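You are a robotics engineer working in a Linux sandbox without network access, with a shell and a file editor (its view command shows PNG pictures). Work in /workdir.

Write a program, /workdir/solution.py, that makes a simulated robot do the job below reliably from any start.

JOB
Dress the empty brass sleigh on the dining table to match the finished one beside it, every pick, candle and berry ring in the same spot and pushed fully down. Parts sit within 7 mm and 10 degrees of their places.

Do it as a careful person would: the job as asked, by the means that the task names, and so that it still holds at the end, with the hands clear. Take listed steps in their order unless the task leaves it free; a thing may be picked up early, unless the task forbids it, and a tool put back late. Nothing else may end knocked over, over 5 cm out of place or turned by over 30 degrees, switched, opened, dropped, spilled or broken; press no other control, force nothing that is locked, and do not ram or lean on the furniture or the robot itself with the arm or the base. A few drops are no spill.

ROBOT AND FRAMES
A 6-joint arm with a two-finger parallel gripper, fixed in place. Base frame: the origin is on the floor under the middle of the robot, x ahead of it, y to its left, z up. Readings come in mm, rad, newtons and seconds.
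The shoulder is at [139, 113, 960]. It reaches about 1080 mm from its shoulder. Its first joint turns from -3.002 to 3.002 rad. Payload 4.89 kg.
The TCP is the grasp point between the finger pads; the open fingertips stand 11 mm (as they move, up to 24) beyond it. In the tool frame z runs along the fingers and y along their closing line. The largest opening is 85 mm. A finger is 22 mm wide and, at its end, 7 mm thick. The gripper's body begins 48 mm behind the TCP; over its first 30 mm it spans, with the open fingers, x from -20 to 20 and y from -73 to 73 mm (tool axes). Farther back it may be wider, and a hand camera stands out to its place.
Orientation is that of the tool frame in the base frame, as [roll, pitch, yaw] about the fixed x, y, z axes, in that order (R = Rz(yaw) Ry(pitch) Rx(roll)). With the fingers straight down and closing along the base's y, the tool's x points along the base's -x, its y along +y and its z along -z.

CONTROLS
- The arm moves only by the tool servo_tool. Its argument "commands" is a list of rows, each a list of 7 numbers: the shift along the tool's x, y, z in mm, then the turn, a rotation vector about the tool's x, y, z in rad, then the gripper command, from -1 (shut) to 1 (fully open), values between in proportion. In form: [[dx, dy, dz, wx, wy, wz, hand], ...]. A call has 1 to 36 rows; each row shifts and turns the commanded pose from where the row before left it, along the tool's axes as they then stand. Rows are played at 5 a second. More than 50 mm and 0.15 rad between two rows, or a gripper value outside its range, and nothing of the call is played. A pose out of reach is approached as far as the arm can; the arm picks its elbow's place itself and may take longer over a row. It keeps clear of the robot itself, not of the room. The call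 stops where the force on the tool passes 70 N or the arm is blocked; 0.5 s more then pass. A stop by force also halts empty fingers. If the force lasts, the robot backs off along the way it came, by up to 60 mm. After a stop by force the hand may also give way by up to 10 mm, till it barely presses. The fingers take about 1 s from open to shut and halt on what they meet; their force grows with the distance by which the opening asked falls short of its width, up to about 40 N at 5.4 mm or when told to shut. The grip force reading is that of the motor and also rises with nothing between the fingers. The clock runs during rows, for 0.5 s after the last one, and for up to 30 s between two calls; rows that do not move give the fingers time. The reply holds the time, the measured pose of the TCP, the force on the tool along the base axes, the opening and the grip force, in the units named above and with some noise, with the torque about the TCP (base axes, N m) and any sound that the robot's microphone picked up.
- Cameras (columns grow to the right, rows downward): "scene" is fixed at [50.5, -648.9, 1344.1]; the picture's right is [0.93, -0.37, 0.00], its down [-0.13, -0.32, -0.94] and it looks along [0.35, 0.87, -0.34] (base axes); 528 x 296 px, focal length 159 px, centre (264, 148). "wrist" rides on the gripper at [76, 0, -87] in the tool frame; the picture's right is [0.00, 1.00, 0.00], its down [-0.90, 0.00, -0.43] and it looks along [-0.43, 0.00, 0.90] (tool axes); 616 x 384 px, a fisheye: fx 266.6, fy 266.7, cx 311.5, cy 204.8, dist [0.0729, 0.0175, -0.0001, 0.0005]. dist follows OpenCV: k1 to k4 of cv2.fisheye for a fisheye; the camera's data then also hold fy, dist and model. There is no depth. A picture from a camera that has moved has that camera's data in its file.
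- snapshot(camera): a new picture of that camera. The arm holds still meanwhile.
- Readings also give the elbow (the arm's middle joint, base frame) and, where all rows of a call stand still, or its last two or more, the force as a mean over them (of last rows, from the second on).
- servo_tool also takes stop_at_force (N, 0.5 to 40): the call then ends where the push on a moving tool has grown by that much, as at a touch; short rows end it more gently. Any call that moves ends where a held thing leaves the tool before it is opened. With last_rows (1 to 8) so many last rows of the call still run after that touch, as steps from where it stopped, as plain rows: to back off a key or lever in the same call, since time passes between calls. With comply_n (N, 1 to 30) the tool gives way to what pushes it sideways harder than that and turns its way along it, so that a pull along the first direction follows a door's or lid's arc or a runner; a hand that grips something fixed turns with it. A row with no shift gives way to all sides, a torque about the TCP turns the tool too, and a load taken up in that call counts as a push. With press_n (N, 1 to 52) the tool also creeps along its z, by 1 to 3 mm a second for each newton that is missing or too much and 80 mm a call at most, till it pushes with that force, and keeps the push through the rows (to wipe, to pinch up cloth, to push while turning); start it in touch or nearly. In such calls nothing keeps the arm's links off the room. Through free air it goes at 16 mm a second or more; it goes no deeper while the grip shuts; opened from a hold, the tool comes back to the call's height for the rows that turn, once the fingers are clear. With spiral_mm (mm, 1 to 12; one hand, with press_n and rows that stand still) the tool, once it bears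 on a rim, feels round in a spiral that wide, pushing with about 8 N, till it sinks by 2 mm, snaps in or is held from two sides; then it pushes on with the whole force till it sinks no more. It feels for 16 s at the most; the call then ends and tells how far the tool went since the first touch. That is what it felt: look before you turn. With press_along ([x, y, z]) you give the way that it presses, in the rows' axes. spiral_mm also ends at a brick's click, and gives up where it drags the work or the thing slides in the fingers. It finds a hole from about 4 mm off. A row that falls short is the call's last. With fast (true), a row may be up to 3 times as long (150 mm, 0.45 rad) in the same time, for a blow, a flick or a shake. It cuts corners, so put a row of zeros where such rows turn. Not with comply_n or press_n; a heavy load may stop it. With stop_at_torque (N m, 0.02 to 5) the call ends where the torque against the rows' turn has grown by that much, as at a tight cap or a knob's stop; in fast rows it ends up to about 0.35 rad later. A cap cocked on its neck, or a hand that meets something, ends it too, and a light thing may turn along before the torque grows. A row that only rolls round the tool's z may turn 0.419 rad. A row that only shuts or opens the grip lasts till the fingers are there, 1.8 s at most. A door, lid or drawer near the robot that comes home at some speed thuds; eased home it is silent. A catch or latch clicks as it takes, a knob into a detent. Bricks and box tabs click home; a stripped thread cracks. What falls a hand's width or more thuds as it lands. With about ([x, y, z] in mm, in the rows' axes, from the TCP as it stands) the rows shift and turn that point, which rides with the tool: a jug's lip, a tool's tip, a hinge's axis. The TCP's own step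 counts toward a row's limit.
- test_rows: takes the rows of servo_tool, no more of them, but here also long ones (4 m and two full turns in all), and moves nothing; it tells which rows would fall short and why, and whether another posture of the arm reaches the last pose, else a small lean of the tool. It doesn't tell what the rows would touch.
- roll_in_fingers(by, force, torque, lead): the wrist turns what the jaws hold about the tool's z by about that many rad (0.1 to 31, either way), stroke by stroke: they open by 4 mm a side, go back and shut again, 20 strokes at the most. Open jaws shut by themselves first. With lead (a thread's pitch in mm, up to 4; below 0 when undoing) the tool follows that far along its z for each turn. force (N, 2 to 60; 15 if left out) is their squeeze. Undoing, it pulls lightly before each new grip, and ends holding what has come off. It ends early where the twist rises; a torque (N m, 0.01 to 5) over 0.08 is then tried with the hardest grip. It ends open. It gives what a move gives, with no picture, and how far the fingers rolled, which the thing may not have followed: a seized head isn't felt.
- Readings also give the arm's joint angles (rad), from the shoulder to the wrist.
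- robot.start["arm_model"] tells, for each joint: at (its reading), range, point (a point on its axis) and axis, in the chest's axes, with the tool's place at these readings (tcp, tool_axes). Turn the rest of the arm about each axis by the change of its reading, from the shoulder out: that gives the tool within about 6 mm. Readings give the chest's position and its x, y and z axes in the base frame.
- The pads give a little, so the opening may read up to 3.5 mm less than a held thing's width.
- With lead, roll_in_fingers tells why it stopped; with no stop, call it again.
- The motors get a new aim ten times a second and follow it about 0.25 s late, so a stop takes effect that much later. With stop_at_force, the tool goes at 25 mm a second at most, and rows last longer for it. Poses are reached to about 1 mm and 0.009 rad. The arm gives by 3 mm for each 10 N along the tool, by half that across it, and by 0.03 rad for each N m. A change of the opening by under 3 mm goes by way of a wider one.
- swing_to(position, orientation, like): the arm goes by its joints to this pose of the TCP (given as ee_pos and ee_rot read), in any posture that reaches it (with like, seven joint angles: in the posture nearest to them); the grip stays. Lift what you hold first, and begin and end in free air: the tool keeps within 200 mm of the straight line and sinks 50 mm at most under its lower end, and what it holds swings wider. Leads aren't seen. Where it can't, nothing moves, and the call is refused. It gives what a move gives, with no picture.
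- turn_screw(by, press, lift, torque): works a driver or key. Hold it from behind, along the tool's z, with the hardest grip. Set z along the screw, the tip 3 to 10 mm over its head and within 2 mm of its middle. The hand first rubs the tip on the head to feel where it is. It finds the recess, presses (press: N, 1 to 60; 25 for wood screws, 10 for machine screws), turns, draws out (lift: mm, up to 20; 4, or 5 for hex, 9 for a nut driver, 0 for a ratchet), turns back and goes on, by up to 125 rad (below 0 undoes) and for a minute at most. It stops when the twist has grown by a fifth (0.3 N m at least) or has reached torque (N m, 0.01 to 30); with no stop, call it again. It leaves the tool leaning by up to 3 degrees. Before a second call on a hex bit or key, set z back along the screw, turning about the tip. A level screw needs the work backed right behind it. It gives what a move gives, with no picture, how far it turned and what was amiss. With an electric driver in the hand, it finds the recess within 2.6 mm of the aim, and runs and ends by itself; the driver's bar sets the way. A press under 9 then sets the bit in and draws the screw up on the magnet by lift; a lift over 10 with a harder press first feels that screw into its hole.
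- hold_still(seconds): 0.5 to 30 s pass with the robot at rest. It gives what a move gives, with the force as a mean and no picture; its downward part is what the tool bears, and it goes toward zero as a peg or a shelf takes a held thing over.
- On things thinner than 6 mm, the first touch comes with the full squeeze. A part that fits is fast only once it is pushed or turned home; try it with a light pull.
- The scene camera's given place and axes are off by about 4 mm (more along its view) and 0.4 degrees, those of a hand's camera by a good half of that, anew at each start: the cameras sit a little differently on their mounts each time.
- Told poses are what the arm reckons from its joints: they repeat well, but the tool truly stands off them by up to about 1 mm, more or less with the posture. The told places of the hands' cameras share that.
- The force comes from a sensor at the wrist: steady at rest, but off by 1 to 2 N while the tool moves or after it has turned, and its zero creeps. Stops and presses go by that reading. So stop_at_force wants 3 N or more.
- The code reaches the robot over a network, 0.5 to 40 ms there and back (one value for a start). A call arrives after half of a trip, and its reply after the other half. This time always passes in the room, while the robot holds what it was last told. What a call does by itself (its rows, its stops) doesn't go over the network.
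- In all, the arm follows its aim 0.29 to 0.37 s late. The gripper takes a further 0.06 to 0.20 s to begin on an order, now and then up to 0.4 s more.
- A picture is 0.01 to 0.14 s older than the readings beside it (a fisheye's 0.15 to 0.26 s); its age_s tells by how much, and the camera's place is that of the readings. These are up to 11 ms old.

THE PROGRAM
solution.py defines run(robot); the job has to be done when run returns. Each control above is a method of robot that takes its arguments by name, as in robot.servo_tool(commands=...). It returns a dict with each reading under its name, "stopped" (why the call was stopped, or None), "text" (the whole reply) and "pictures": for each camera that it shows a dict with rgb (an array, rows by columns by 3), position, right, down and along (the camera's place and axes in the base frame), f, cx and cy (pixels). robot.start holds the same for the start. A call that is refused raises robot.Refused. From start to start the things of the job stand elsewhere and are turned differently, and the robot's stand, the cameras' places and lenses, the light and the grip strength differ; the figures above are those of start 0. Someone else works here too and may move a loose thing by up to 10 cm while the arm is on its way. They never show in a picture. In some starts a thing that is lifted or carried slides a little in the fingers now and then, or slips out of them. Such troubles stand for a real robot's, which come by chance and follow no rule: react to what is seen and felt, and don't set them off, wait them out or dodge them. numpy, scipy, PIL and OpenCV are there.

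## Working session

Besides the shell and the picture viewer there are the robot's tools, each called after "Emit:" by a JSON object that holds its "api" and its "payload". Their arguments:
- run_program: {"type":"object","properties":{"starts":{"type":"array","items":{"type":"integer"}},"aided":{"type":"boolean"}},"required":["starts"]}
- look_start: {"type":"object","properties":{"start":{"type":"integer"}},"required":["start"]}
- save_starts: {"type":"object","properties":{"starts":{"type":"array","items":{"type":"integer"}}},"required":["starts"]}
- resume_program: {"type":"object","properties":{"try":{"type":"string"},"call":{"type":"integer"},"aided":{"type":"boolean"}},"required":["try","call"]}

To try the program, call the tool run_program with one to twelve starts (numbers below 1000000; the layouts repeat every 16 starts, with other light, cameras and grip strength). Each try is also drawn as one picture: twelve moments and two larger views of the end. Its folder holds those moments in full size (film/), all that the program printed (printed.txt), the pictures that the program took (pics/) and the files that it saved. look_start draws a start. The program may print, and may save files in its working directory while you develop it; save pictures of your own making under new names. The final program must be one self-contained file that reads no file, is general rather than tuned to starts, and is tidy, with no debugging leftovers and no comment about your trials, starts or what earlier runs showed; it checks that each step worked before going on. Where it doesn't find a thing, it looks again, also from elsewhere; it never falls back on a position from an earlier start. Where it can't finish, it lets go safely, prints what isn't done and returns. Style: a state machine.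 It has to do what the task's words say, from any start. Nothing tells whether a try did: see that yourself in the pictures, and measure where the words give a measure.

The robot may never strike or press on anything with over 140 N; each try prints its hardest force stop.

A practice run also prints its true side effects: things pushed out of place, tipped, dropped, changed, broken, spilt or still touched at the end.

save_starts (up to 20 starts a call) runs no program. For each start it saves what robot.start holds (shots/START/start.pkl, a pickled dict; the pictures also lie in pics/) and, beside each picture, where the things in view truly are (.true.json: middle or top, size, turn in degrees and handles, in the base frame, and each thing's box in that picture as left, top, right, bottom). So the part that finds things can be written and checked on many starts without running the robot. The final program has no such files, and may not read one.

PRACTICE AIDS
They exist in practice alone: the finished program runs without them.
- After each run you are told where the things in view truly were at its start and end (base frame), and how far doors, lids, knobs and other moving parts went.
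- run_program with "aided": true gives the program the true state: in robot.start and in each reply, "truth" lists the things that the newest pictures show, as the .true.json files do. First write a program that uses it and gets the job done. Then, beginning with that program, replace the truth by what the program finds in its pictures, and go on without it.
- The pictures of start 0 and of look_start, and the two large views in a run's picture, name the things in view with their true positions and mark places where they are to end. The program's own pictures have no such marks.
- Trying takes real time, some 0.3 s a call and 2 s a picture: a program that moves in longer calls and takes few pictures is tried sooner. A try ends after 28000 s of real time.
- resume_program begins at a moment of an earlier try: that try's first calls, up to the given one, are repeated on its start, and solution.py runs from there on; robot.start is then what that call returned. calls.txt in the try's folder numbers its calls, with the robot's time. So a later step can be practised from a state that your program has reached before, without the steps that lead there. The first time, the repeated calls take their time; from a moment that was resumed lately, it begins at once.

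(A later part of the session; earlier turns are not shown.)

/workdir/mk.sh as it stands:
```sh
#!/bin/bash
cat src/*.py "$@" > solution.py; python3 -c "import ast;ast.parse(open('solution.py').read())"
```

Emit:
{"api": "run_program", "payload": {"starts": [208,209,210,211,212,213,214,215]}}

```text
start 208: the program ran to its end; ended at 689 s after 468 calls; force stops 0; side effects: none; picture: runs/050_start208/film.png
truly, at the start (base frame, mm): brass sleigh middle [942.0, -311.0, 822.0], turned -90.0 degrees; poinsettia pick middle [746.0, 76.0, 797.0], turned -82.0 degrees; poinsettia pick middle [757.0, -4.0, 797.0], turned -82.0 degrees; berry spike middle [817.0, 120.0, 835.0], turned -82.0 degrees; berry spike middle [836.0, -29.0, 835.0], turned -82.0 degrees; snowy fir pick middle [891.0, 129.0, 842.0], turned -82.0 degrees; short taper middle [826.0, 46.0, 819.0], turned -82.0 degrees; short taper middle [900.0, 56.0, 819.0], turned -82.0 degrees; snowy fir pick middle [911.0, -19.0, 842.0], turned -82.0 degrees; candle cup middle [795.0, -110.0, 790.0], turned -98.0 degrees; candle cup middle [785.0, -176.0, 790.0], turned -98.0 degrees; cone pick middle [775.0, -242.0, 804.0], turned -98.0 degrees; ball pick middle [765.0, -309.0, 800.0], turned -98.0 degrees; ball pick middle [755.0, -375.0, 800.0], turned -98.0 degrees; reindeer pick middle [745.0, -443.0, 813.0], turned -98.0 degrees; berry ring middle [780.0, -516.0, 765.0], turned 164.0 degrees
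truly, at the end (base frame, mm): brass sleigh middle [942.0, -311.0, 822.0], turned -90.0 degrees; poinsettia pick middle [913.0, -188.0, 830.0], turned -90.0 degrees; poinsettia pick middle [913.0, -332.0, 830.0], turned -90.0 degrees; berry spike middle [970.0, -285.0, 868.0], turned -130.0 degrees; berry spike middle [970.0, -332.0, 868.0], turned -105.0 degrees; snowy fir pick middle [971.0, -188.0, 874.0], turned -73.0 degrees; short taper middle [970.0, -380.0, 881.0], turned -111.0 degrees; short taper middle [970.0, -236.0, 881.0], turned -100.0 degrees; snowy fir pick middle [970.0, -430.0, 875.0], turned -160.0 degrees; candle cup middle [969.0, -236.0, 822.0], turned -112.0 degrees; cone pick middle [913.0, -284.0, 836.0], turned -99.0 degrees; ball pick middle [913.0, -236.0, 832.0], turned -39.0 degrees; ball pick middle [914.0, -380.0, 832.0], turned -154.0 degrees; reindeer pick middle [914.0, -430.0, 846.0], turned -90.0 degrees; berry ring middle [969.0, -236.0, 852.0], turned 132.0 degrees; berry ring middle [969.0, -380.0, 852.0], turned -57.0 degrees
done [] prob: ball misses 1 t 688.9

start 209: the program ran to its end; ended at 702 s after 459 calls; force stops 0; side effects: none; picture: runs/050_start209/film.png
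truly, at the start (base frame, mm): brass sleigh middle [783.0, -339.0, 822.0], turned -91.0 degrees; poinsettia pick middle [650.0, 67.0, 797.0], turned -90.0 degrees; poinsettia pick middle [651.0, -13.0, 797.0], turned -90.0 degrees; berry spike middle [726.0, 102.0, 835.0], turned -90.0 degrees; berry spike middle [727.0, -48.0, 835.0], turned -90.0 degrees; snowy fir pick middle [801.0, 102.0, 842.0], turned -90.0 degrees; short taper middle [726.0, 28.0, 819.0], turned -90.0 degrees; short taper middle [801.0, 28.0, 819.0], turned -90.0 degrees; snowy fir pick middle [802.0, -48.0, 842.0], turned -90.0 degrees; candle cup middle [671.0, -211.0, 790.0], turned -95.0 degrees; candle cup middle [666.0, -277.0, 790.0], turned -95.0 degrees; cone pick middle [660.0, -344.0, 804.0], turned -95.0 degrees; ball pick middle [654.0, -411.0, 800.0], turned -95.0 degrees; ball pick middle [648.0, -478.0, 800.0], turned -95.0 degrees; reindeer pick middle [642.0, -546.0, 813.0], turned -95.0 degrees; berry ring middle [621.0, -629.0, 765.0], turned 79.0 degrees
truly, at the end (base frame, mm): brass sleigh middle [783.0, -339.0, 822.0], turned -91.0 degrees; poinsettia pick middle [758.0, -215.0, 830.0], turned -91.0 degrees; poinsettia pick middle [755.0, -360.0, 830.0], turned -91.0 degrees; berry spike middle [814.0, -314.0, 868.0], turned -139.0 degrees; berry spike middle [812.0, -361.0, 868.0], turned -122.0 degrees; snowy fir pick middle [815.0, -218.0, 875.0], turned -79.0 degrees; short taper middle [810.0, -409.0, 881.0], turned -113.0 degrees; short taper middle [814.0, -265.0, 881.0], turned -105.0 degrees; snowy fir pick middle [808.0, -458.0, 875.0], turned -166.0 degrees; candle cup middle [813.0, -265.0, 822.0], turned -104.0 degrees; candle cup middle [810.0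, -409.0, 822.0], turned -92.0 degrees; cone pick middle [756.0, -311.0, 836.0], turned -92.0 degrees; ball pick middle [757.0, -264.0, 832.0], turned -33.0 degrees; ball pick middle [754.0, -407.0, 832.0], turned -143.0 degrees; reindeer pick middle [753.0, -456.0, 845.0], turned -92.0 degrees; berry ring middle [809.0, -409.0, 852.0], turned 96.0 degrees
done []  misses 0 t 702.0

start 210: the program ran to its end; ended at 688 s after 455 calls; force stops 0; side effects: none; picture: runs/050_start210/film.png
truly, at the start (base frame, mm): brass sleigh middle [916.0, -199.0, 822.0], turned -82.0 degrees; poinsettia pick middle [764.0, 161.0, 797.0], turned -77.0 degrees; poinsettia pick middle [782.0, 83.0, 797.0], turned -77.0 degrees; berry spike middle [830.0, 212.0, 835.0], turned -77.0 degrees; berry spike middle [863.0, 66.0, 835.0], turned -77.0 degrees; snowy fir pick middle [903.0, 229.0, 842.0], turned -77.0 degrees; short taper middle [846.0, 139.0, 819.0], turned -77.0 degrees; short taper middle [919.0, 156.0, 819.0], turned -77.0 degrees; snowy fir pick middle [937.0, 83.0, 842.0], turned -77.0 degrees; candle cup middle [789.0, -19.0, 790.0], turned -95.0 degrees; candle cup middle [783.0, -85.0, 790.0], turned -95.0 degrees; cone pick middle [777.0, -152.0, 804.0], turned -95.0 degrees; ball pick middle [772.0, -219.0, 800.0], turned -95.0 degrees; ball pick middle [766.0, -285.0, 800.0], turned -95.0 degrees; reindeer pick middle [760.0, -354.0, 813.0], turned -95.0 degrees; berry ring middle [795.0, -433.0, 765.0], turned -174.0 degrees
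truly, at the end (base frame, mm): brass sleigh middle [916.0, -199.0, 822.0], turned -82.0 degrees; poinsettia pick middle [871.0, -82.0, 830.0], turned -82.0 degrees; poinsettia pick middle [890.0, -223.0, 830.0], turned -81.0 degrees; berry spike middle [941.0, -170.0, 868.0], turned -112.0 degrees; berry spike middle [946.0, -217.0, 868.0], turned -98.0 degrees; snowy fir pick middle [929.0, -75.0, 874.0], turned -56.0 degrees; short taper middle [952.0, -264.0, 881.0], turned -104.0 degrees; short taper middle [933.0, -121.0, 881.0], turned -89.0 degrees; snowy fir pick middle [959.0, -313.0, 875.0], turned -143.0 degrees; candle cup middle [933.0, -121.0, 822.0], turned -101.0 degrees; cone pick middle [884.0, -177.0, 836.0], turned -91.0 degrees; ball pick middle [877.0, -130.0, 832.0], turned -35.0 degrees; ball pick middle [897.0, -271.0, 832.0], turned -140.0 degrees; reindeer pick middle [904.0, -320.0, 845.0], turned -82.0 degrees; berry ring middle [931.0, -122.0, 852.0], turned 177.0 degrees; berry ring middle [951.0, -265.0, 852.0], turned -59.0 degrees
done []  misses 0 t 688.3

start 211: the program ran to its end; ended at 693 s after 466 calls; force stops 0; side effects: none; picture: runs/050_start211/film.png
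truly, at the start (base frame, mm): brass sleigh middle [886.0, -292.0, 822.0], turned -85.0 degrees; poinsettia pick middle [730.0, 110.0, 797.0], turned -96.0 degrees; poinsettia pick middle [722.0, 30.0, 797.0], turned -96.0 degrees; berry spike middle [810.0, 136.0, 835.0], turned -96.0 degrees; berry spike middle [794.0, -13.0, 835.0], turned -96.0 degrees; snowy fir pick middle [884.0, 128.0, 842.0], turned -96.0 degrees; short taper middle [801.0, 62.0, 819.0], turned -96.0 degrees; short taper middle [876.0, 55.0, 819.0], turned -96.0 degrees; snowy fir pick middle [869.0, -21.0, 842.0], turned -96.0 degrees; candle cup middle [734.0, -92.0, 790.0], turned -91.0 degrees; candle cup middle [733.0, -159.0, 790.0], turned -91.0 degrees; cone pick middle [732.0, -226.0, 804.0], turned -91.0 degrees; ball pick middle [730.0, -293.0, 800.0], turned -91.0 degrees; ball pick middle [729.0, -360.0, 800.0], turned -91.0 degrees; reindeer pick middle [728.0, -429.0, 813.0], turned -91.0 degrees; berry ring middle [756.0, -593.0, 765.0], turned 17.0 degrees
truly, at the end (base frame, mm): brass sleigh middle [886.0, -292.0, 822.0], turned -85.0 degrees; poinsettia pick middle [847.0, -173.0, 830.0], turned -85.0 degrees; poinsettia pick middle [860.0, -316.0, 830.0], turned -85.0 degrees; berry spike middle [912.0, -264.0, 868.0], turned -134.0 degrees; berry spike middle [916.0, -311.0, 868.0], turned -123.0 degrees; snowy fir pick middle [904.0, -168.0, 875.0], turned -82.0 degrees; short taper middle [918.0, -359.0, 881.0], turned -140.0 degrees; short taper middle [906.0, -216.0, 881.0], turned -101.0 degrees; snowy fir pick middle [923.0, -408.0, 874.0], turned -166.0 degrees; candle cup middle [907.0, -215.0, 822.0], turned -106.0 degrees; candle cup middle [920.0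, -359.0, 823.0], turned -130.0 degrees; cone pick middle [856.0, -268.0, 836.0], turned -91.0 degrees; ball pick middle [852.0, -221.0, 832.0], turned -27.0 degrees; ball pick middle [865.0, -363.0, 832.0], turned -141.0 degrees; reindeer pick middle [869.0, -412.0, 845.0], turned -85.0 degrees; berry ring middle [917.0, -359.0, 852.0], turned 50.0 degrees
done [] prob: ball misses 1 t 692.8

start 212: the program ran to its end; ended at 714 s after 465 calls; force stops 0; side effects: none; picture: runs/050_start212/film.png
truly, at the start (base frame, mm): brass sleigh middle [756.0, -258.0, 822.0], turned -91.0 degrees; poinsettia pick middle [650.0, 117.0, 797.0], turned -98.0 degrees; poinsettia pick middle [639.0, 38.0, 797.0], turned -98.0 degrees; berry spike middle [729.0, 141.0, 835.0], turned -98.0 degrees; berry spike middle [709.0, -7.0, 835.0], turned -98.0 degrees; snowy fir pick middle [804.0, 131.0, 842.0], turned -98.0 degrees; short taper middle [719.0, 68.0, 819.0], turned -98.0 degrees; short taper middle [793.0, 58.0, 819.0], turned -98.0 degrees; snowy fir pick middle [784.0, -18.0, 842.0], turned -98.0 degrees; candle cup middle [652.0, -99.0, 790.0], turned -90.0 degrees; candle cup middle [652.0, -166.0, 790.0], turned -90.0 degrees; cone pick middle [652.0, -233.0, 804.0], turned -90.0 degrees; ball pick middle [652.0, -300.0, 800.0], turned -90.0 degrees; ball pick middle [653.0, -367.0, 800.0], turned -90.0 degrees; reindeer pick middle [653.0, -435.0, 813.0], turned -90.0 degrees; berry ring middle [671.0, -511.0, 765.0], turned -59.0 degrees
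truly, at the end (base frame, mm): brass sleigh middle [756.0, -258.0, 822.0], turned -91.0 degrees; poinsettia pick middle [731.0, -135.0, 830.0], turned -91.0 degrees; poinsettia pick middle [728.0, -279.0, 830.0], turned -90.0 degrees; berry spike middle [785.0, -232.0, 868.0], turned -139.0 degrees; berry spike middle [786.0, -280.0, 868.0], turned -127.0 degrees; snowy fir pick middle [787.0, -136.0, 874.0], turned -83.0 degrees; short taper middle [783.0, -328.0, 881.0], turned -150.0 degrees; short taper middle [786.0, -184.0, 881.0], turned -108.0 degrees; snowy fir pick middle [781.0, -377.0, 875.0], turned 170.0 degrees; candle cup middle [786.0, -184.0, 822.0], turned -106.0 degrees; candle cup middle [783.0, -328.0, 822.0], turned -91.0 degrees; cone pick middle [729.0, -231.0, 836.0], turned -91.0 degrees; ball pick middle [730.0, -183.0, 832.0], turned -30.0 degrees; ball pick middle [727.0, -327.0, 832.0], turned -142.0 degrees; reindeer pick middle [726.0, -376.0, 845.0], turned -92.0 degrees; berry ring middle [784.0, -183.0, 852.0], turned -81.0 degrees
done [] prob: ball misses 1 t 714.4

start 213: the program ran to its end; ended at 738 s after 479 calls; force stops 0; side effects: none; picture: runs/050_start213/film.png
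truly, at the start (base frame, mm): brass sleigh middle [855.0, -216.0, 822.0], turned -102.0 degrees; poinsettia pick middle [735.0, 191.0, 797.0], turned -95.0 degrees; poinsettia pick middle [729.0, 111.0, 797.0], turned -95.0 degrees; berry spike middle [814.0, 219.0, 835.0], turned -95.0 degrees; berry spike middle [801.0, 70.0, 835.0], turned -95.0 degrees; snowy fir pick middle [889.0, 213.0, 842.0], turned -95.0 degrees; short taper middle [807.0, 145.0, 819.0], turned -95.0 degrees; short taper middle [882.0, 139.0, 819.0], turned -95.0 degrees; snowy fir pick middle [877.0, 63.0, 842.0], turned -95.0 degrees; candle cup middle [712.0, -78.0, 790.0], turned -89.0 degrees; candle cup middle [714.0, -145.0, 790.0], turned -89.0 degrees; cone pick middle [715.0, -212.0, 804.0], turned -89.0 degrees; ball pick middle [717.0, -279.0, 800.0], turned -89.0 degrees; ball pick middle [718.0, -346.0, 800.0], turned -89.0 degrees; reindeer pick middle [720.0, -415.0, 813.0], turned -89.0 degrees; berry ring middle [737.0, -492.0, 765.0], turned 57.0 degrees
truly, at the end (base frame, mm): brass sleigh middle [855.0, -216.0, 822.0], turned -102.0 degrees; poinsettia pick middle [853.0, -89.0, 830.0], turned -101.0 degrees; poinsettia pick middle [824.0, -230.0, 830.0], turned -97.0 degrees; berry spike middle [889.0, -197.0, 868.0], turned -150.0 degrees; berry spike middle [880.0, -244.0, 868.0], turned -138.0 degrees; snowy fir pick middle [909.0, -103.0, 874.0], turned -99.0 degrees; short taper middle [869.0, -289.0, 881.0], turned -160.0 degrees; short taper middle [898.0, -148.0, 881.0], turned -118.0 degrees; snowy fir pick middle [858.0, -338.0, 874.0], turned -179.0 degrees; candle cup middle [898.0, -148.0, 822.0], turned -111.0 degrees; candle cup middle [869.0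, -289.0, 822.0], turned -98.0 degrees; cone pick middle [833.0, -183.0, 836.0], turned -85.0 degrees; ball pick middle [843.0, -137.0, 832.0], turned -35.0 degrees; ball pick middle [814.0, -277.0, 832.0], turned -148.0 degrees; reindeer pick middle [804.0, -326.0, 845.0], turned -102.0 degrees; berry ring middle [897.0, -147.0, 852.0], turned 22.0 degrees
done [] prob:e cup misses 2 t 737.8

start 214: the program ran to its end; ended at 778 s after 511 calls; force stops 0; side effects: none; picture: runs/050_start214/film.png
truly, at the start (base frame, mm): brass sleigh middle [810.0, -288.0, 822.0], turned -86.0 degrees; poinsettia pick middle [675.0, 61.0, 797.0], turned -79.0 degrees; poinsettia pick middle [690.0, -18.0, 797.0], turned -79.0 degrees; berry spike middle [744.0, 108.0, 835.0], turned -79.0 degrees; berry spike middle [771.0, -39.0, 835.0], turned -79.0 degrees; snowy fir pick middle [818.0, 122.0, 842.0], turned -79.0 degrees; short taper middle [756.0, 35.0, 819.0], turned -79.0 degrees; short taper middle [830.0, 49.0, 819.0], turned -79.0 degrees; snowy fir pick middle [845.0, -26.0, 842.0], turned -79.0 degrees; candle cup middle [652.0, -126.0, 790.0], turned -85.0 degrees; candle cup middle [658.0, -193.0, 790.0], turned -85.0 degrees; cone pick middle [665.0, -260.0, 804.0], turned -85.0 degrees; ball pick middle [671.0, -327.0, 800.0], turned -85.0 degrees; ball pick middle [677.0, -393.0, 800.0], turned -85.0 degrees; reindeer pick middle [684.0, -462.0, 813.0], turned -85.0 degrees; berry ring middle [707.0, -537.0, 765.0], turned -88.0 degrees
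truly, at the end (base frame, mm): brass sleigh middle [810.0, -288.0, 822.0], turned -86.0 degrees; poinsettia pick middle [773.0, -168.0, 830.0], turned -86.0 degrees; poinsettia pick middle [784.0, -312.0, 830.0], turned -86.0 degrees; berry spike middle [836.0, -260.0, 868.0], turned -116.0 degrees; berry spike middle [839.0, -308.0, 868.0], turned -101.0 degrees; snowy fir pick middle [829.0, -164.0, 874.0], turned -61.0 degrees; short taper middle [844.0, -355.0, 881.0], turned -106.0 degrees; short taper middle [832.0, -212.0, 881.0], turned -101.0 degrees; snowy fir pick middle [847.0, -404.0, 875.0], turned -147.0 degrees; candle cup middle [833.0, -212.0, 822.0], turned -93.0 degrees; candle cup middle [844.0, -355.0, 822.0], turned -87.0 degrees; cone pick middle [780.0, -264.0, 836.0], turned -80.0 degrees; ball pick middle [777.0, -216.0, 832.0], turned -18.0 degrees; ball pick middle [787.0, -359.0, 832.0], turned -131.0 degrees; reindeer pick middle [791.0, -408.0, 845.0], turned -86.0 degrees; berry ring middle [831.0, -212.0, 852.0], turned -109.0 degrees
done [] prob:e cup sear misses 3 t 777.6

start 215: the program ran to its end; ended at 673 s after 453 calls; force stops 0; side effects: none; picture: runs/050_start215/film.png
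truly, at the start (base frame, mm): brass sleigh middle [857.0, -232.0, 822.0], turned -86.0 degrees; poinsettia pick middle [752.0, 144.0, 797.0], turned -99.0 degrees; poinsettia pick middle [739.0, 65.0, 797.0], turned -99.0 degrees; berry spike middle [832.0, 165.0, 835.0], turned -99.0 degrees; berry spike middle [808.0, 18.0, 835.0], turned -99.0 degrees; snowy fir pick middle [906.0, 153.0, 842.0], turned -99.0 degrees; short taper middle [819.0, 92.0, 819.0], turned -99.0 degrees; short taper middle [893.0, 80.0, 819.0], turned -99.0 degrees; snowy fir pick middle [882.0, 5.0, 842.0], turned -99.0 degrees; candle cup middle [696.0, -109.0, 790.0], turned -88.0 degrees; candle cup middle [699.0, -176.0, 790.0], turned -88.0 degrees; cone pick middle [701.0, -243.0, 804.0], turned -88.0 degrees; ball pick middle [703.0, -310.0, 800.0], turned -88.0 degrees; ball pick middle [706.0, -377.0, 800.0], turned -88.0 degrees; reindeer pick middle [708.0, -445.0, 813.0], turned -88.0 degrees; berry ring middle [706.0, -507.0, 765.0], turned 167.0 degrees
truly, at the end (base frame, mm): brass sleigh middle [857.0, -232.0, 822.0], turned -86.0 degrees; poinsettia pick middle [819.0, -111.0, 830.0], turned -85.0 degrees; poinsettia pick middle [831.0, -255.0, 830.0], turned -86.0 degrees; berry spike middle [883.0, -205.0, 868.0], turned -134.0 degrees; berry spike middle [886.0, -251.0, 868.0], turned -123.0 degrees; snowy fir pick middle [877.0, -108.0, 874.0], turned -77.0 degrees; short taper middle [891.0, -298.0, 881.0], turned -142.0 degrees; short taper middle [879.0, -154.0, 881.0], turned -151.0 degrees; snowy fir pick middle [894.0, -346.0, 874.0], turned 174.0 degrees; candle cup middle [879.0, -155.0, 822.0], turned -90.0 degrees; candle cup middle [890.0,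 -299.0, 822.0], turned -85.0 degrees; cone pick middle [827.0, -207.0, 836.0], turned -79.0 degrees; ball pick middle [824.0, -160.0, 832.0], turned -16.0 degrees; ball pick middle [834.0, -303.0, 832.0], turned -130.0 degrees; reindeer pick middle [838.0, -352.0, 846.0], turned -86.0 degrees; berry ring middle [877.0, -154.0, 852.0], turned 141.0 degrees
done []  misses 0 t 672.6
```

```bash
cd /workdir; grep -n -B22 -A3 "^STATE search" runs/050_start214/log.txt | grep -v "look_from\|pic " | cut -c1-190 | head -50; grep -n -A60 "^STATE search" runs/050_start214/log.txt | grep -v "look_from\|pic \| # " | cut -c1-190 | head
```

```text
196-STATE align taper 10 tries 0 @ 142
197-  # 143 align<g t 209.8 [832.3, -213.5, 940.5] [3.142, 0.527, -3.072] F [-0.2, 0.1, 0.0] T [-0.03, -0.02, 0.0] w 17.7 25.6  ['mean force: [-0.09, 0.1, -0.01]']
199-sight_part see_foot taper's end 0.66 [831.26, -213.31, 855.77] off 1.5
200-STATE insert taper 10 tries 0 tilt 30 lean [-0.5, 0.0, 0.0] held [43.8, -0.01, 72.97] @ 144
201-  # 145 set_down<insert t 211.4 [832.8, -212.3, 933.7] [3.142, 0.527, -3.072] F [0.2, 0.0, -0.3] T [0.0, 0.03, -0.02] w 17.7 25.6  
202-  # 146 set_down<insert t 213.6 [833.1, -212.9, 912.4] [-3.14, 0.527, -3.072] F [0.2, -0.2, 1.2] T [-0.05, 0.03, -0.01] w 17.7 26.0 stopped in row 9: the force on the tool changed by as 
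203-STATE release taper 10 tries 0 tilt 30 lean [-0.5, 0.0, 0.0] held [43.8, -0.01, 72.97] @ 146
204-  # 147 release<g t 215.1 [833.1, -213.1, 912.2] [-3.138, 0.529, -3.07] F [-0.4, -0.2, 5.0] T [-0.08, 0.03, -0.01] w 17.7 26.0  ['mean force: [-0.29, -0.36, 4.97]']
205-  # 148 grip<let_go t 217.0 [833.0, -213.1, 912.3] [-3.14, 0.527, -3.072] F [-0.1, 0.2, -0.1] T [-0.03, -0.04, -0.02] w 24.5 0.0  ['mean force: [-0.09, 0.27, -0.06]']
206-  # 149 let_go<release t 218.7 [833.1, -212.8, 938.9] [-3.14, 0.527, -3.072] F [0.0, 0.0, -0.8] T [0.01, -0.05, 0.0] w 24.5 0.0  
207-STATE verify taper 10 tries 0 @ 149
209-sight_part verify taper 0.87 [832.02, -212.93, 827.0] off 0.5
210-STATE locate berry ring 7 tries 0 @ 150
211-  # 151 travel<locate t 220.6 [833.0, -212.6, 976.2] [-3.14, 0.527, -3.072] F [-0.4, 0.0, -0.4] T [0.0, -0.09, -0.01] w 24.5 0.1  
212-  # 152 travel<locate t 223.9 [665.1, -634.0, 974.7] [3.137, 0.525, 2.562] F [-1.1, -1.2, -0.5] T [0.14, -0.11, 0.09] w 24.5 0.1  
213-  # 153 travel<locate t 230.8 [665.2, -633.6, 830.6] [3.138, 0.527, 2.562] F [0.1, -0.4, 0.3] T [0.02, 0.02, 0.04] w 24.5 0.1  ['mean force: [0.13, -0.33, 0.16]']
214-  # 154 grip<locate t 232.5 [665.3, -633.6, 830.7] [-3.137, 0.522, 2.566] F [0.2, -0.5, 0.0] T [0.01, 0.02, 0.05] w 52.4 0.0  ['mean force: [0.08, -0.41, 0.05]']
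216-sight_part locate berry ring 0.0 [653.58, -631.25, 760.0] off 11.67
217:STATE search berry ring 7 tries 0 @ 155
218-  # 156 travel<rise t 234.3 [665.0, -633.2, 1000.4] [-3.137, 0.522, 2.566] F [0.0, -0.2, -0.4] T [-0.02, -0.03, 0.01] w 52.4 0.0  
219-  # 157 travel<rise t 236.3 [640.0, -550.0, 999.4] [-3.138, 0.267, 3.136] F [1.7, -0.7, 0.2] T [0.09, 0.18, 0.03] w 52.0 0.1  
220-  # 158 travel<rise t 237.9 [639.8, -550.1, 1100.1] [3.141, 0.257, -3.14] F [1.6, -0.4, -0.3] T [0.02, 0.17, 0.01] w 52.4 0.1  ['mean force: [1.55, -0.16, 0.26]']
217:STATE search berry ring 7 tries 0 @ 155
252-find_rings add_rings [[707.76, -539.25, 760.0], [713.76, -662.75, 760.0]]
253-STATE locate berry ring 7 tries 0 @ 189
260-sight_part locate berry ring 0.67 [712.76, -662.75, 760.0] off 1.0
261-STATE grasp berry ring 7 tries 0 @ 195
265-sight_part take berry ring 0.72 [713.76, -663.25, 760.0] off 1.12
271-STATE carry berry ring 7 tries 0 tilt 30 lean [-0.5, 0.0, 0.0] held [8.98, 0.02, 24.5] @ 203
276-STATE align berry ring 7 tries 0 @ 207
```

View /workdir/runs/050_start214/film.png

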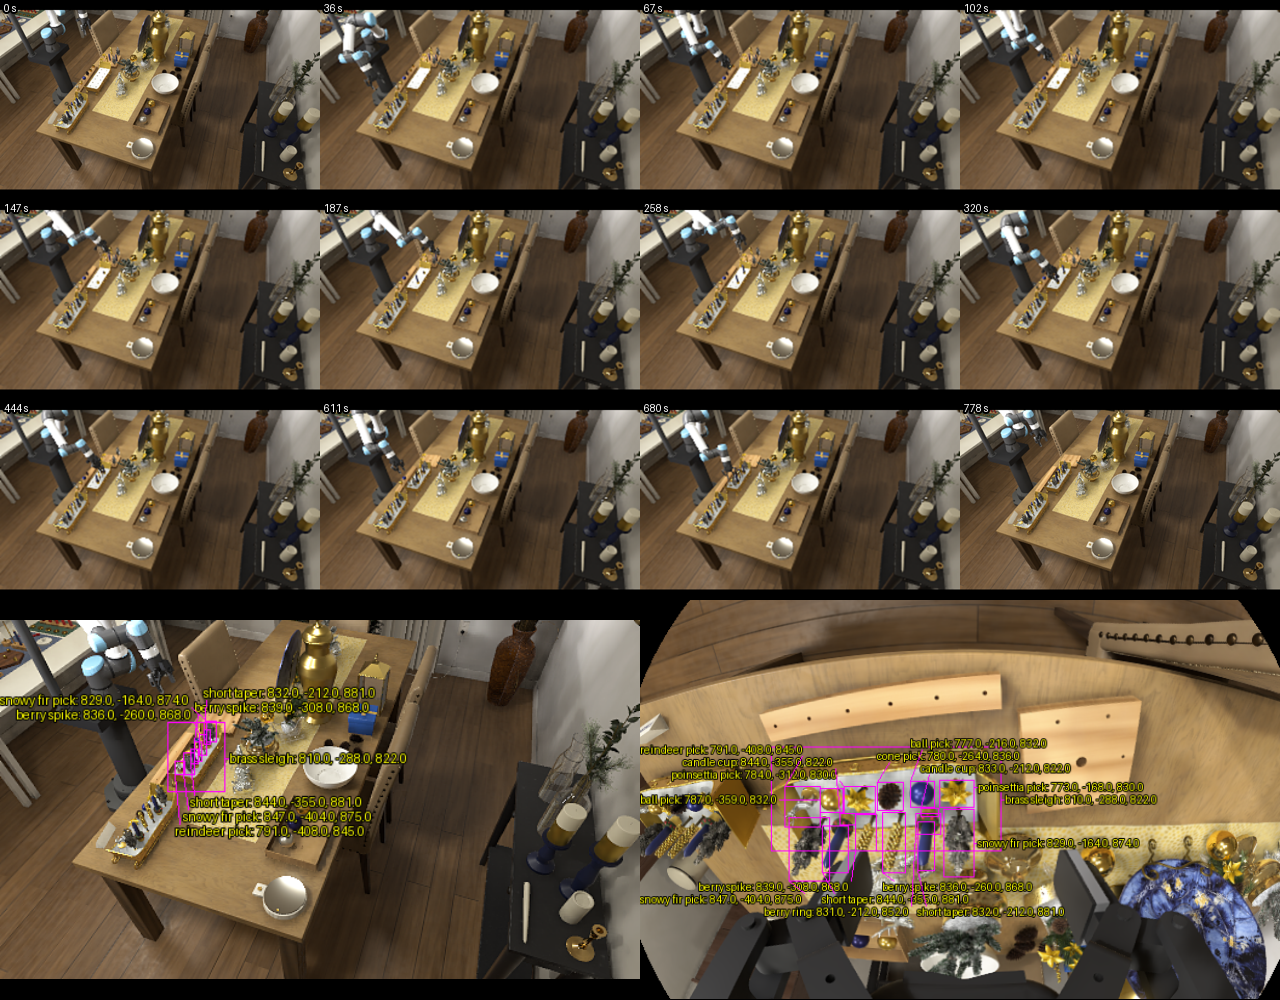

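```bash
cd /workdir; echo "LIMIT=1500" > xl.py; ./mk.sh dev.py x3.py xl.py x7b.py
```

```text
(no output)
```

Emit:
{"api": "run_program", "payload": {"starts": [106,107,108,109,110,111]}}

```text
start 106: the program ran to its end; ended at 1880 s after 1140 calls; force stops 0; side effects: none; picture: runs/051_start106/film.png
truly, at the start (base frame, mm): brass sleigh middle [854.0, -340.0, 822.0], turned -98.0 degrees; poinsettia pick middle [751.0, 75.0, 797.0], turned -98.0 degrees; poinsettia pick middle [739.0, -4.0, 797.0], turned -98.0 degrees; berry spike middle [831.0, 98.0, 835.0], turned -98.0 degrees; berry spike middle [809.0, -50.0, 835.0], turned -98.0 degrees; snowy fir pick middle [905.0, 87.0, 842.0], turned -98.0 degrees; short taper middle [819.0, 25.0, 819.0], turned -98.0 degrees; short taper middle [893.0, 14.0, 819.0], turned -98.0 degrees; snowy fir pick middle [883.0, -61.0, 842.0], turned -98.0 degrees; candle cup middle [728.0, -121.0, 790.0], turned -90.0 degrees; candle cup middle [728.0, -188.0, 790.0], turned -90.0 degrees; cone pick middle [728.0, -255.0, 804.0], turned -90.0 degrees; ball pick middle [728.0, -322.0, 800.0], turned -90.0 degrees; ball pick middle [728.0, -389.0, 800.0], turned -90.0 degrees; reindeer pick middle [729.0, -458.0, 813.0], turned -90.0 degrees; berry ring middle [717.0, -530.0, 765.0], turned -28.0 degrees
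truly, at the end (base frame, mm): brass sleigh middle [854.0, -340.0, 822.0], turned -98.0 degrees; poinsettia pick middle [842.0, -214.0, 830.0], turned -101.0 degrees; poinsettia pick middle [823.0, -357.0, 830.0], turned -99.0 degrees; berry spike middle [878.0, -365.0, 868.0], turned -153.0 degrees; berry spike middle [738.0, -742.0, 769.0], turned -160.0 degrees; snowy fir pick middle [899.0, -223.0, 875.0], turned -94.0 degrees; short taper middle [871.0, -412.0, 881.0], turned -129.0 degrees; short taper middle [892.0, -269.0, 881.0], turned -157.0 degrees; snowy fir pick middle [863.0, -461.0, 874.0], turned 165.0 degrees; candle cup middle [892.0, -269.0, 822.0], turned -114.0 degrees; candle cup middle [872.0, -412.0, 822.0], turned 140.0 degrees; cone pick middle [829.0, -309.0, 836.0], turned -104.0 degrees; ball pick middle [835.0, -262.0, 832.0], turned -50.0 degrees; ball pick middle [816.0, -404.0, 832.0], turned -155.0 degrees; reindeer pick middle [810.0, -453.0, 846.0], turned -98.0 degrees; berry ring middle [890.0, -269.0, 852.0], turned -43.0 degrees
done [('berry spike', 9)] drop:e cup sear retr:e cup lay_:e cup sear retr:e cup prob:e cup drop:taper sear drop:spike sear retr:spike lay_:spike sear retr:spike lay_:spike sear put_:fir sear retr:spike lay_:spike sear retr:spike lay_:spike sear retr:spike lay_:spike sear retr:spike lay_:spike sear retr:spike lay_:spike sear retr:spike lay_:spike sear misses 1 t 1880.1

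start 107: the program ran to its end; ended at 2608 s after 1447 calls; force stops 0; side effects: sl gold on the floor; picture: runs/051_start107/film.png
truly, at the start (base frame, mm): brass sleigh middle [838.0, -238.0, 822.0], turned -95.0 degrees; poinsettia pick middle [705.0, 101.0, 797.0], turned -86.0 degrees; poinsettia pick middle [711.0, 21.0, 797.0], turned -86.0 degrees; berry spike middle [779.0, 141.0, 835.0], turned -86.0 degrees; berry spike middle [788.0, -9.0, 835.0], turned -86.0 degrees; snowy fir pick middle [853.0, 146.0, 842.0], turned -86.0 degrees; short taper middle [783.0, 67.0, 819.0], turned -86.0 degrees; short taper middle [858.0, 72.0, 819.0], turned -86.0 degrees; snowy fir pick middle [864.0, -4.0, 842.0], turned -86.0 degrees; candle cup middle [704.0, -93.0, 790.0], turned -87.0 degrees; candle cup middle [707.0, -160.0, 790.0], turned -87.0 degrees; cone pick middle [710.0, -227.0, 804.0], turned -87.0 degrees; ball pick middle [713.0, -293.0, 800.0], turned -87.0 degrees; ball pick middle [716.0, -360.0, 800.0], turned -87.0 degrees; reindeer pick middle [720.0, -429.0, 813.0], turned -87.0 degrees; berry ring middle [700.0, -615.0, 765.0], turned 49.0 degrees
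truly, at the end (base frame, mm): brass sleigh middle [841.0, -238.0, 822.0], turned -95.0 degrees; poinsettia pick middle [825.0, -113.0, 830.0], turned -95.0 degrees; poinsettia pick middle [810.0, -256.0, 830.0], turned -93.0 degrees; berry spike middle [873.0, -216.0, 868.0], turned -132.0 degrees; berry spike middle [868.0, -263.0, 868.0], turned -117.0 degrees; snowy fir pick middle [882.0, -118.0, 875.0], turned -76.0 degrees; short taper middle [862.0, -309.0, 881.0], turned -117.0 degrees; short taper middle [875.0, -166.0, 881.0], turned 74.0 degrees; snowy fir pick middle [856.0, -358.0, 875.0], turned 178.0 degrees; candle cup middle [875.0, -166.0, 822.0], turned -107.0 degrees; candle cup middle [862.0, -310.0, 822.0], turned -96.0 degrees; cone pick middle [815.0, -209.0, 836.0], turned -89.0 degrees; ball pick middle [820.0, -161.0, 832.0], turned -27.0 degrees; reindeer pick middle [801.0, -353.0, 845.0], turned -93.0 degrees; berry ring middle [874.0, -166.0, 852.0], turned -160.0 degrees; berry ring middle [861.0, -309.0, 852.0], turned 79.0 degrees
done [('gold ball', 1)] drop:e cup sear retr:e cup sear retr:e cup sear retr:e cup sear retr:e cup lay_:e cup sear retr:e cup drop:taper sear retr:taper lay_:taper sear retr:taper retr: ring lay_: ring sear drop:ndeer sear retr:ndeer sear retr:ndeer lay_:ndeer sear retr:ndeer lay_:ndeer sear retr:ndeer sear retr:ndeer lay_:ndeer sear retr: ball drop: ball sear retr:ndeer prob:ndeer stra:ndeer sear misses 2 t 2608.3

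start 108: the program ran to its end; ended at 1060 s after 680 calls; force stops 0; side effects: none; picture: runs/051_start108/film.png
truly, at the start (base frame, mm): brass sleigh middle [838.0, -239.0, 822.0], turned -85.0 degrees; poinsettia pick middle [692.0, 129.0, 797.0], turned -89.0 degrees; poinsettia pick middle [694.0, 49.0, 797.0], turned -89.0 degrees; berry spike middle [767.0, 165.0, 835.0], turned -89.0 degrees; berry spike middle [770.0, 16.0, 835.0], turned -89.0 degrees; snowy fir pick middle [843.0, 167.0, 842.0], turned -89.0 degrees; short taper middle [768.0, 91.0, 819.0], turned -89.0 degrees; short taper middle [843.0, 93.0, 819.0], turned -89.0 degrees; snowy fir pick middle [846.0, 17.0, 842.0], turned -89.0 degrees; candle cup middle [720.0, -83.0, 790.0], turned -90.0 degrees; candle cup middle [720.0, -150.0, 790.0], turned -90.0 degrees; cone pick middle [720.0, -217.0, 804.0], turned -90.0 degrees; ball pick middle [720.0, -284.0, 800.0], turned -90.0 degrees; ball pick middle [720.0, -351.0, 800.0], turned -90.0 degrees; reindeer pick middle [720.0, -419.0, 813.0], turned -90.0 degrees; berry ring middle [756.0, -496.0, 765.0], turned -100.0 degrees
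truly, at the end (base frame, mm): brass sleigh middle [838.0, -239.0, 822.0], turned -85.0 degrees; poinsettia pick middle [799.0, -119.0, 830.0], turned -86.0 degrees; poinsettia pick middle [813.0, -263.0, 830.0], turned -84.0 degrees; berry spike middle [863.0, -209.0, 868.0], turned -139.0 degrees; berry spike middle [870.0, -258.0, 868.0], turned -113.0 degrees; snowy fir pick middle [857.0, -114.0, 875.0], turned -69.0 degrees; short taper middle [872.0, -305.0, 881.0], turned -109.0 degrees; short taper middle [860.0, -162.0, 881.0], turned 58.0 degrees; snowy fir pick middle [876.0, -355.0, 875.0], turned -158.0 degrees; candle cup middle [860.0, -162.0, 822.0], turned -98.0 degrees; candle cup middle [872.0, -305.0, 822.0], turned -88.0 degrees; cone pick middle [808.0, -215.0, 836.0], turned -85.0 degrees; ball pick middle [803.0, -166.0, 832.0], turned -22.0 degrees; ball pick middle [817.0, -310.0, 832.0], turned -135.0 degrees; reindeer pick middle [821.0, -359.0, 845.0], turned -85.0 degrees; berry ring middle [859.0, -162.0, 852.0], turned -105.0 degrees
done [] drop:e cup sear drop:taper sear retr:taper lay_:taper sear retr:taper drop: ring sear adju:ettia misses 1 t 1060.0

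start 109: the program ran to its end; ended at 2139 s after 1226 calls; force stops 0; side effects: none; picture: runs/051_start109/film.png
truly, at the start (base frame, mm): brass sleigh middle [830.0, -240.0, 822.0], turned 95.0 degrees; poinsettia pick middle [668.0, 147.0, 797.0], turned -85.0 degrees; poinsettia pick middle [675.0, 68.0, 797.0], turned -85.0 degrees; berry spike middle [741.0, 188.0, 835.0], turned -85.0 degrees; berry spike middle [753.0, 39.0, 835.0], turned -85.0 degrees; snowy fir pick middle [816.0, 194.0, 842.0], turned -85.0 degrees; short taper middle [746.0, 114.0, 819.0], turned -85.0 degrees; short taper middle [821.0, 120.0, 819.0], turned -85.0 degrees; snowy fir pick middle [829.0, 44.0, 842.0], turned -85.0 degrees; candle cup middle [673.0, -42.0, 790.0], turned -85.0 degrees; candle cup middle [679.0, -109.0, 790.0], turned -85.0 degrees; cone pick middle [684.0, -175.0, 804.0], turned -85.0 degrees; ball pick middle [690.0, -242.0, 800.0], turned -85.0 degrees; ball pick middle [695.0, -309.0, 800.0], turned -85.0 degrees; reindeer pick middle [701.0, -377.0, 813.0], turned -85.0 degrees; berry ring middle [670.0, -445.0, 765.0], turned -90.0 degrees
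truly, at the end (base frame, mm): brass sleigh middle [830.0, -240.0, 822.0], turned 95.0 degrees; poinsettia pick middle [869.0, -359.0, 830.0], turned 95.0 degrees; poinsettia pick middle [856.0, -216.0, 830.0], turned 96.0 degrees; berry spike middle [805.0, -271.0, 868.0], turned -115.0 degrees; berry spike middle [802.0, -223.0, 868.0], turned -105.0 degrees; snowy fir pick middle [793.0, -126.0, 875.0], turned -82.0 degrees; short taper middle [795.0, -174.0, 881.0], turned -110.0 degrees; short taper middle [810.0, -318.0, 881.0], turned -90.0 degrees; snowy fir pick middle [816.0, -363.0, 874.0], turned 141.0 degrees; candle cup middle [810.0, -317.0, 822.0], turned 38.0 degrees; candle cup middle [796.0, -174.0, 822.0], turned -88.0 degrees; cone pick middle [860.0, -264.0, 836.0], turned -92.0 degrees; ball pick middle [865.0, -312.0, 832.0], turned -133.0 degrees; ball pick middle [851.0, -168.0, 832.0], turned -117.0 degrees; reindeer pick middle [846.0, -119.0, 846.0], turned 96.0 degrees; berry ring middle [809.0, -318.0, 852.0], turned -59.0 degrees
done [] prob:ettia drop:e cup sear retr:e cup lay_:e cup sear retr:e cup lay_:e cup sear retr:e cup lay_:e cup sear retr:e cup lay_:e cup sear retr:e cup lay_:e cup sear retr:e cup lay_:e cup sear retr:e cup lay_:e cup sear drop:fir sear retr:fir sear retr:e cup lay_:e cup sear retr:e cup drop:taper sear retr:fir lay_:fir sear retr:fir prob:fir stra:fir prob:fir stra:fir misses 7 t 2139.2

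start 110: the program ran to its end; ended at 1280 s after 825 calls; force stops 0; side effects: sl cup on the floor; picture: runs/051_start110/film.png
truly, at the start (base frame, mm): brass sleigh middle [784.0, -303.0, 822.0], turned -88.0 degrees; poinsettia pick middle [646.0, 54.0, 797.0], turned -87.0 degrees; poinsettia pick middle [649.0, -26.0, 797.0], turned -87.0 degrees; berry spike middle [720.0, 92.0, 835.0], turned -87.0 degrees; berry spike middle [726.0, -58.0, 835.0], turned -87.0 degrees; snowy fir pick middle [795.0, 95.0, 842.0], turned -87.0 degrees; short taper middle [722.0, 18.0, 819.0], turned -87.0 degrees; short taper middle [797.0, 21.0, 819.0], turned -87.0 degrees; snowy fir pick middle [802.0, -55.0, 842.0], turned -87.0 degrees; candle cup middle [655.0, -162.0, 790.0], turned -89.0 degrees; candle cup middle [656.0, -229.0, 790.0], turned -89.0 degrees; cone pick middle [658.0, -296.0, 804.0], turned -89.0 degrees; ball pick middle [659.0, -363.0, 800.0], turned -89.0 degrees; ball pick middle [660.0, -430.0, 800.0], turned -89.0 degrees; reindeer pick middle [661.0, -499.0, 813.0], turned -89.0 degrees; berry ring middle [614.0, -580.0, 765.0], turned -179.0 degrees
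truly, at the end (base frame, mm): brass sleigh middle [784.0, -303.0, 822.0], turned -88.0 degrees; poinsettia pick middle [752.0, -181.0, 830.0], turned -88.0 degrees; poinsettia pick middle [757.0, -324.0, 830.0], turned -88.0 degrees; berry spike middle [813.0, -276.0, 868.0], turned -126.0 degrees; berry spike middle [814.0, -321.0, 868.0], turned -103.0 degrees; snowy fir pick middle [810.0, -181.0, 874.0], turned -111.0 degrees; short taper middle [814.0, -370.0, 881.0], turned 168.0 degrees; short taper middle [797.0, 21.0, 819.0], turned -87.0 degrees; snowy fir pick middle [814.0, -421.0, 874.0], turned -157.0 degrees; candle cup middle [814.0, -371.0, 822.0], turned -90.0 degrees; cone pick middle [755.0, -276.0, 836.0], turned -85.0 degrees; ball pick middle [754.0, -228.0, 832.0], turned -23.0 degrees; ball pick middle [758.0, -372.0, 832.0], turned -135.0 degrees; reindeer pick middle [759.0, -421.0, 846.0], turned -88.0 degrees; berry ring middle [614.0, -580.0, 765.0], turned -179.0 degrees; berry ring middle [812.0, -370.0, 852.0], turned -104.0 degrees
done [('candle cup', 10), ('taper', 10), ('berry ring', 10)] drop:e cup sear drop:taper sear retr:taper lay_:taper sear retr:taper drop: ring sear adju:ettia sear misses 1 t 1280.2

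start 111: the program ran to its end; ended at 1329 s after 863 calls; force stops 0; side effects: sl cup on the floor; picture: runs/051_start111/film.png
truly, at the start (base frame, mm): brass sleigh middle [830.0, -253.0, 822.0], turned -88.0 degrees; poinsettia pick middle [707.0, 94.0, 797.0], turned -89.0 degrees; poinsettia pick middle [708.0, 14.0, 797.0], turned -89.0 degrees; berry spike middle [782.0, 129.0, 835.0], turned -89.0 degrees; berry spike middle [783.0, -21.0, 835.0], turned -89.0 degrees; snowy fir pick middle [857.0, 130.0, 842.0], turned -89.0 degrees; short taper middle [782.0, 55.0, 819.0], turned -89.0 degrees; short taper middle [857.0, 56.0, 819.0], turned -89.0 degrees; snowy fir pick middle [859.0, -20.0, 842.0], turned -89.0 degrees; candle cup middle [641.0, 6.0, 790.0], turned -90.0 degrees; candle cup middle [641.0, -61.0, 790.0], turned -90.0 degrees; cone pick middle [641.0, -128.0, 804.0], turned -90.0 degrees; ball pick middle [641.0, -195.0, 800.0], turned -90.0 degrees; ball pick middle [642.0, -262.0, 800.0], turned -90.0 degrees; reindeer pick middle [642.0, -331.0, 813.0], turned -90.0 degrees; berry ring middle [674.0, -475.0, 765.0], turned -78.0 degrees
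truly, at the end (base frame, mm): brass sleigh middle [830.0, -253.0, 822.0], turned -88.0 degrees; poinsettia pick middle [693.0, -155.0, 792.0], turned -3.0 degrees; poinsettia pick middle [802.0, -275.0, 830.0], turned -89.0 degrees; berry spike middle [855.0, -225.0, 868.0], turned -127.0 degrees; berry spike middle [858.0, -273.0, 868.0], turned -113.0 degrees; snowy fir pick middle [852.0, -130.0, 874.0], turned -106.0 degrees; short taper middle [857.0, -321.0, 881.0], turned -110.0 degrees; short taper middle [857.0, 56.0, 819.0], turned -89.0 degrees; snowy fir pick middle [859.0, -369.0, 875.0], turned 176.0 degrees; candle cup middle [434.0, 165.0, 13.0], turned 165.0 degrees; candle cup middle [859.0, -321.0, 823.0], turned -137.0 degrees; cone pick middle [801.0, -227.0, 836.0], turned -97.0 degrees; ball pick middle [799.0, -178.0, 832.0], turned -36.0 degrees; ball pick middle [803.0, -323.0, 832.0], turned -151.0 degrees; reindeer pick middle [805.0, -372.0, 846.0], turned -88.0 degrees; berry ring middle [674.0, -475.0, 765.0], turned -78.0 degrees
done [('candle cup', 10), ('taper', 10), ('berry ring', 10), ('poinsettia', 5)] drop:e cup sear drop:ettia sear retr:ettia lay_:ettia drop:ettia sear misses 4 t 1329.5
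```

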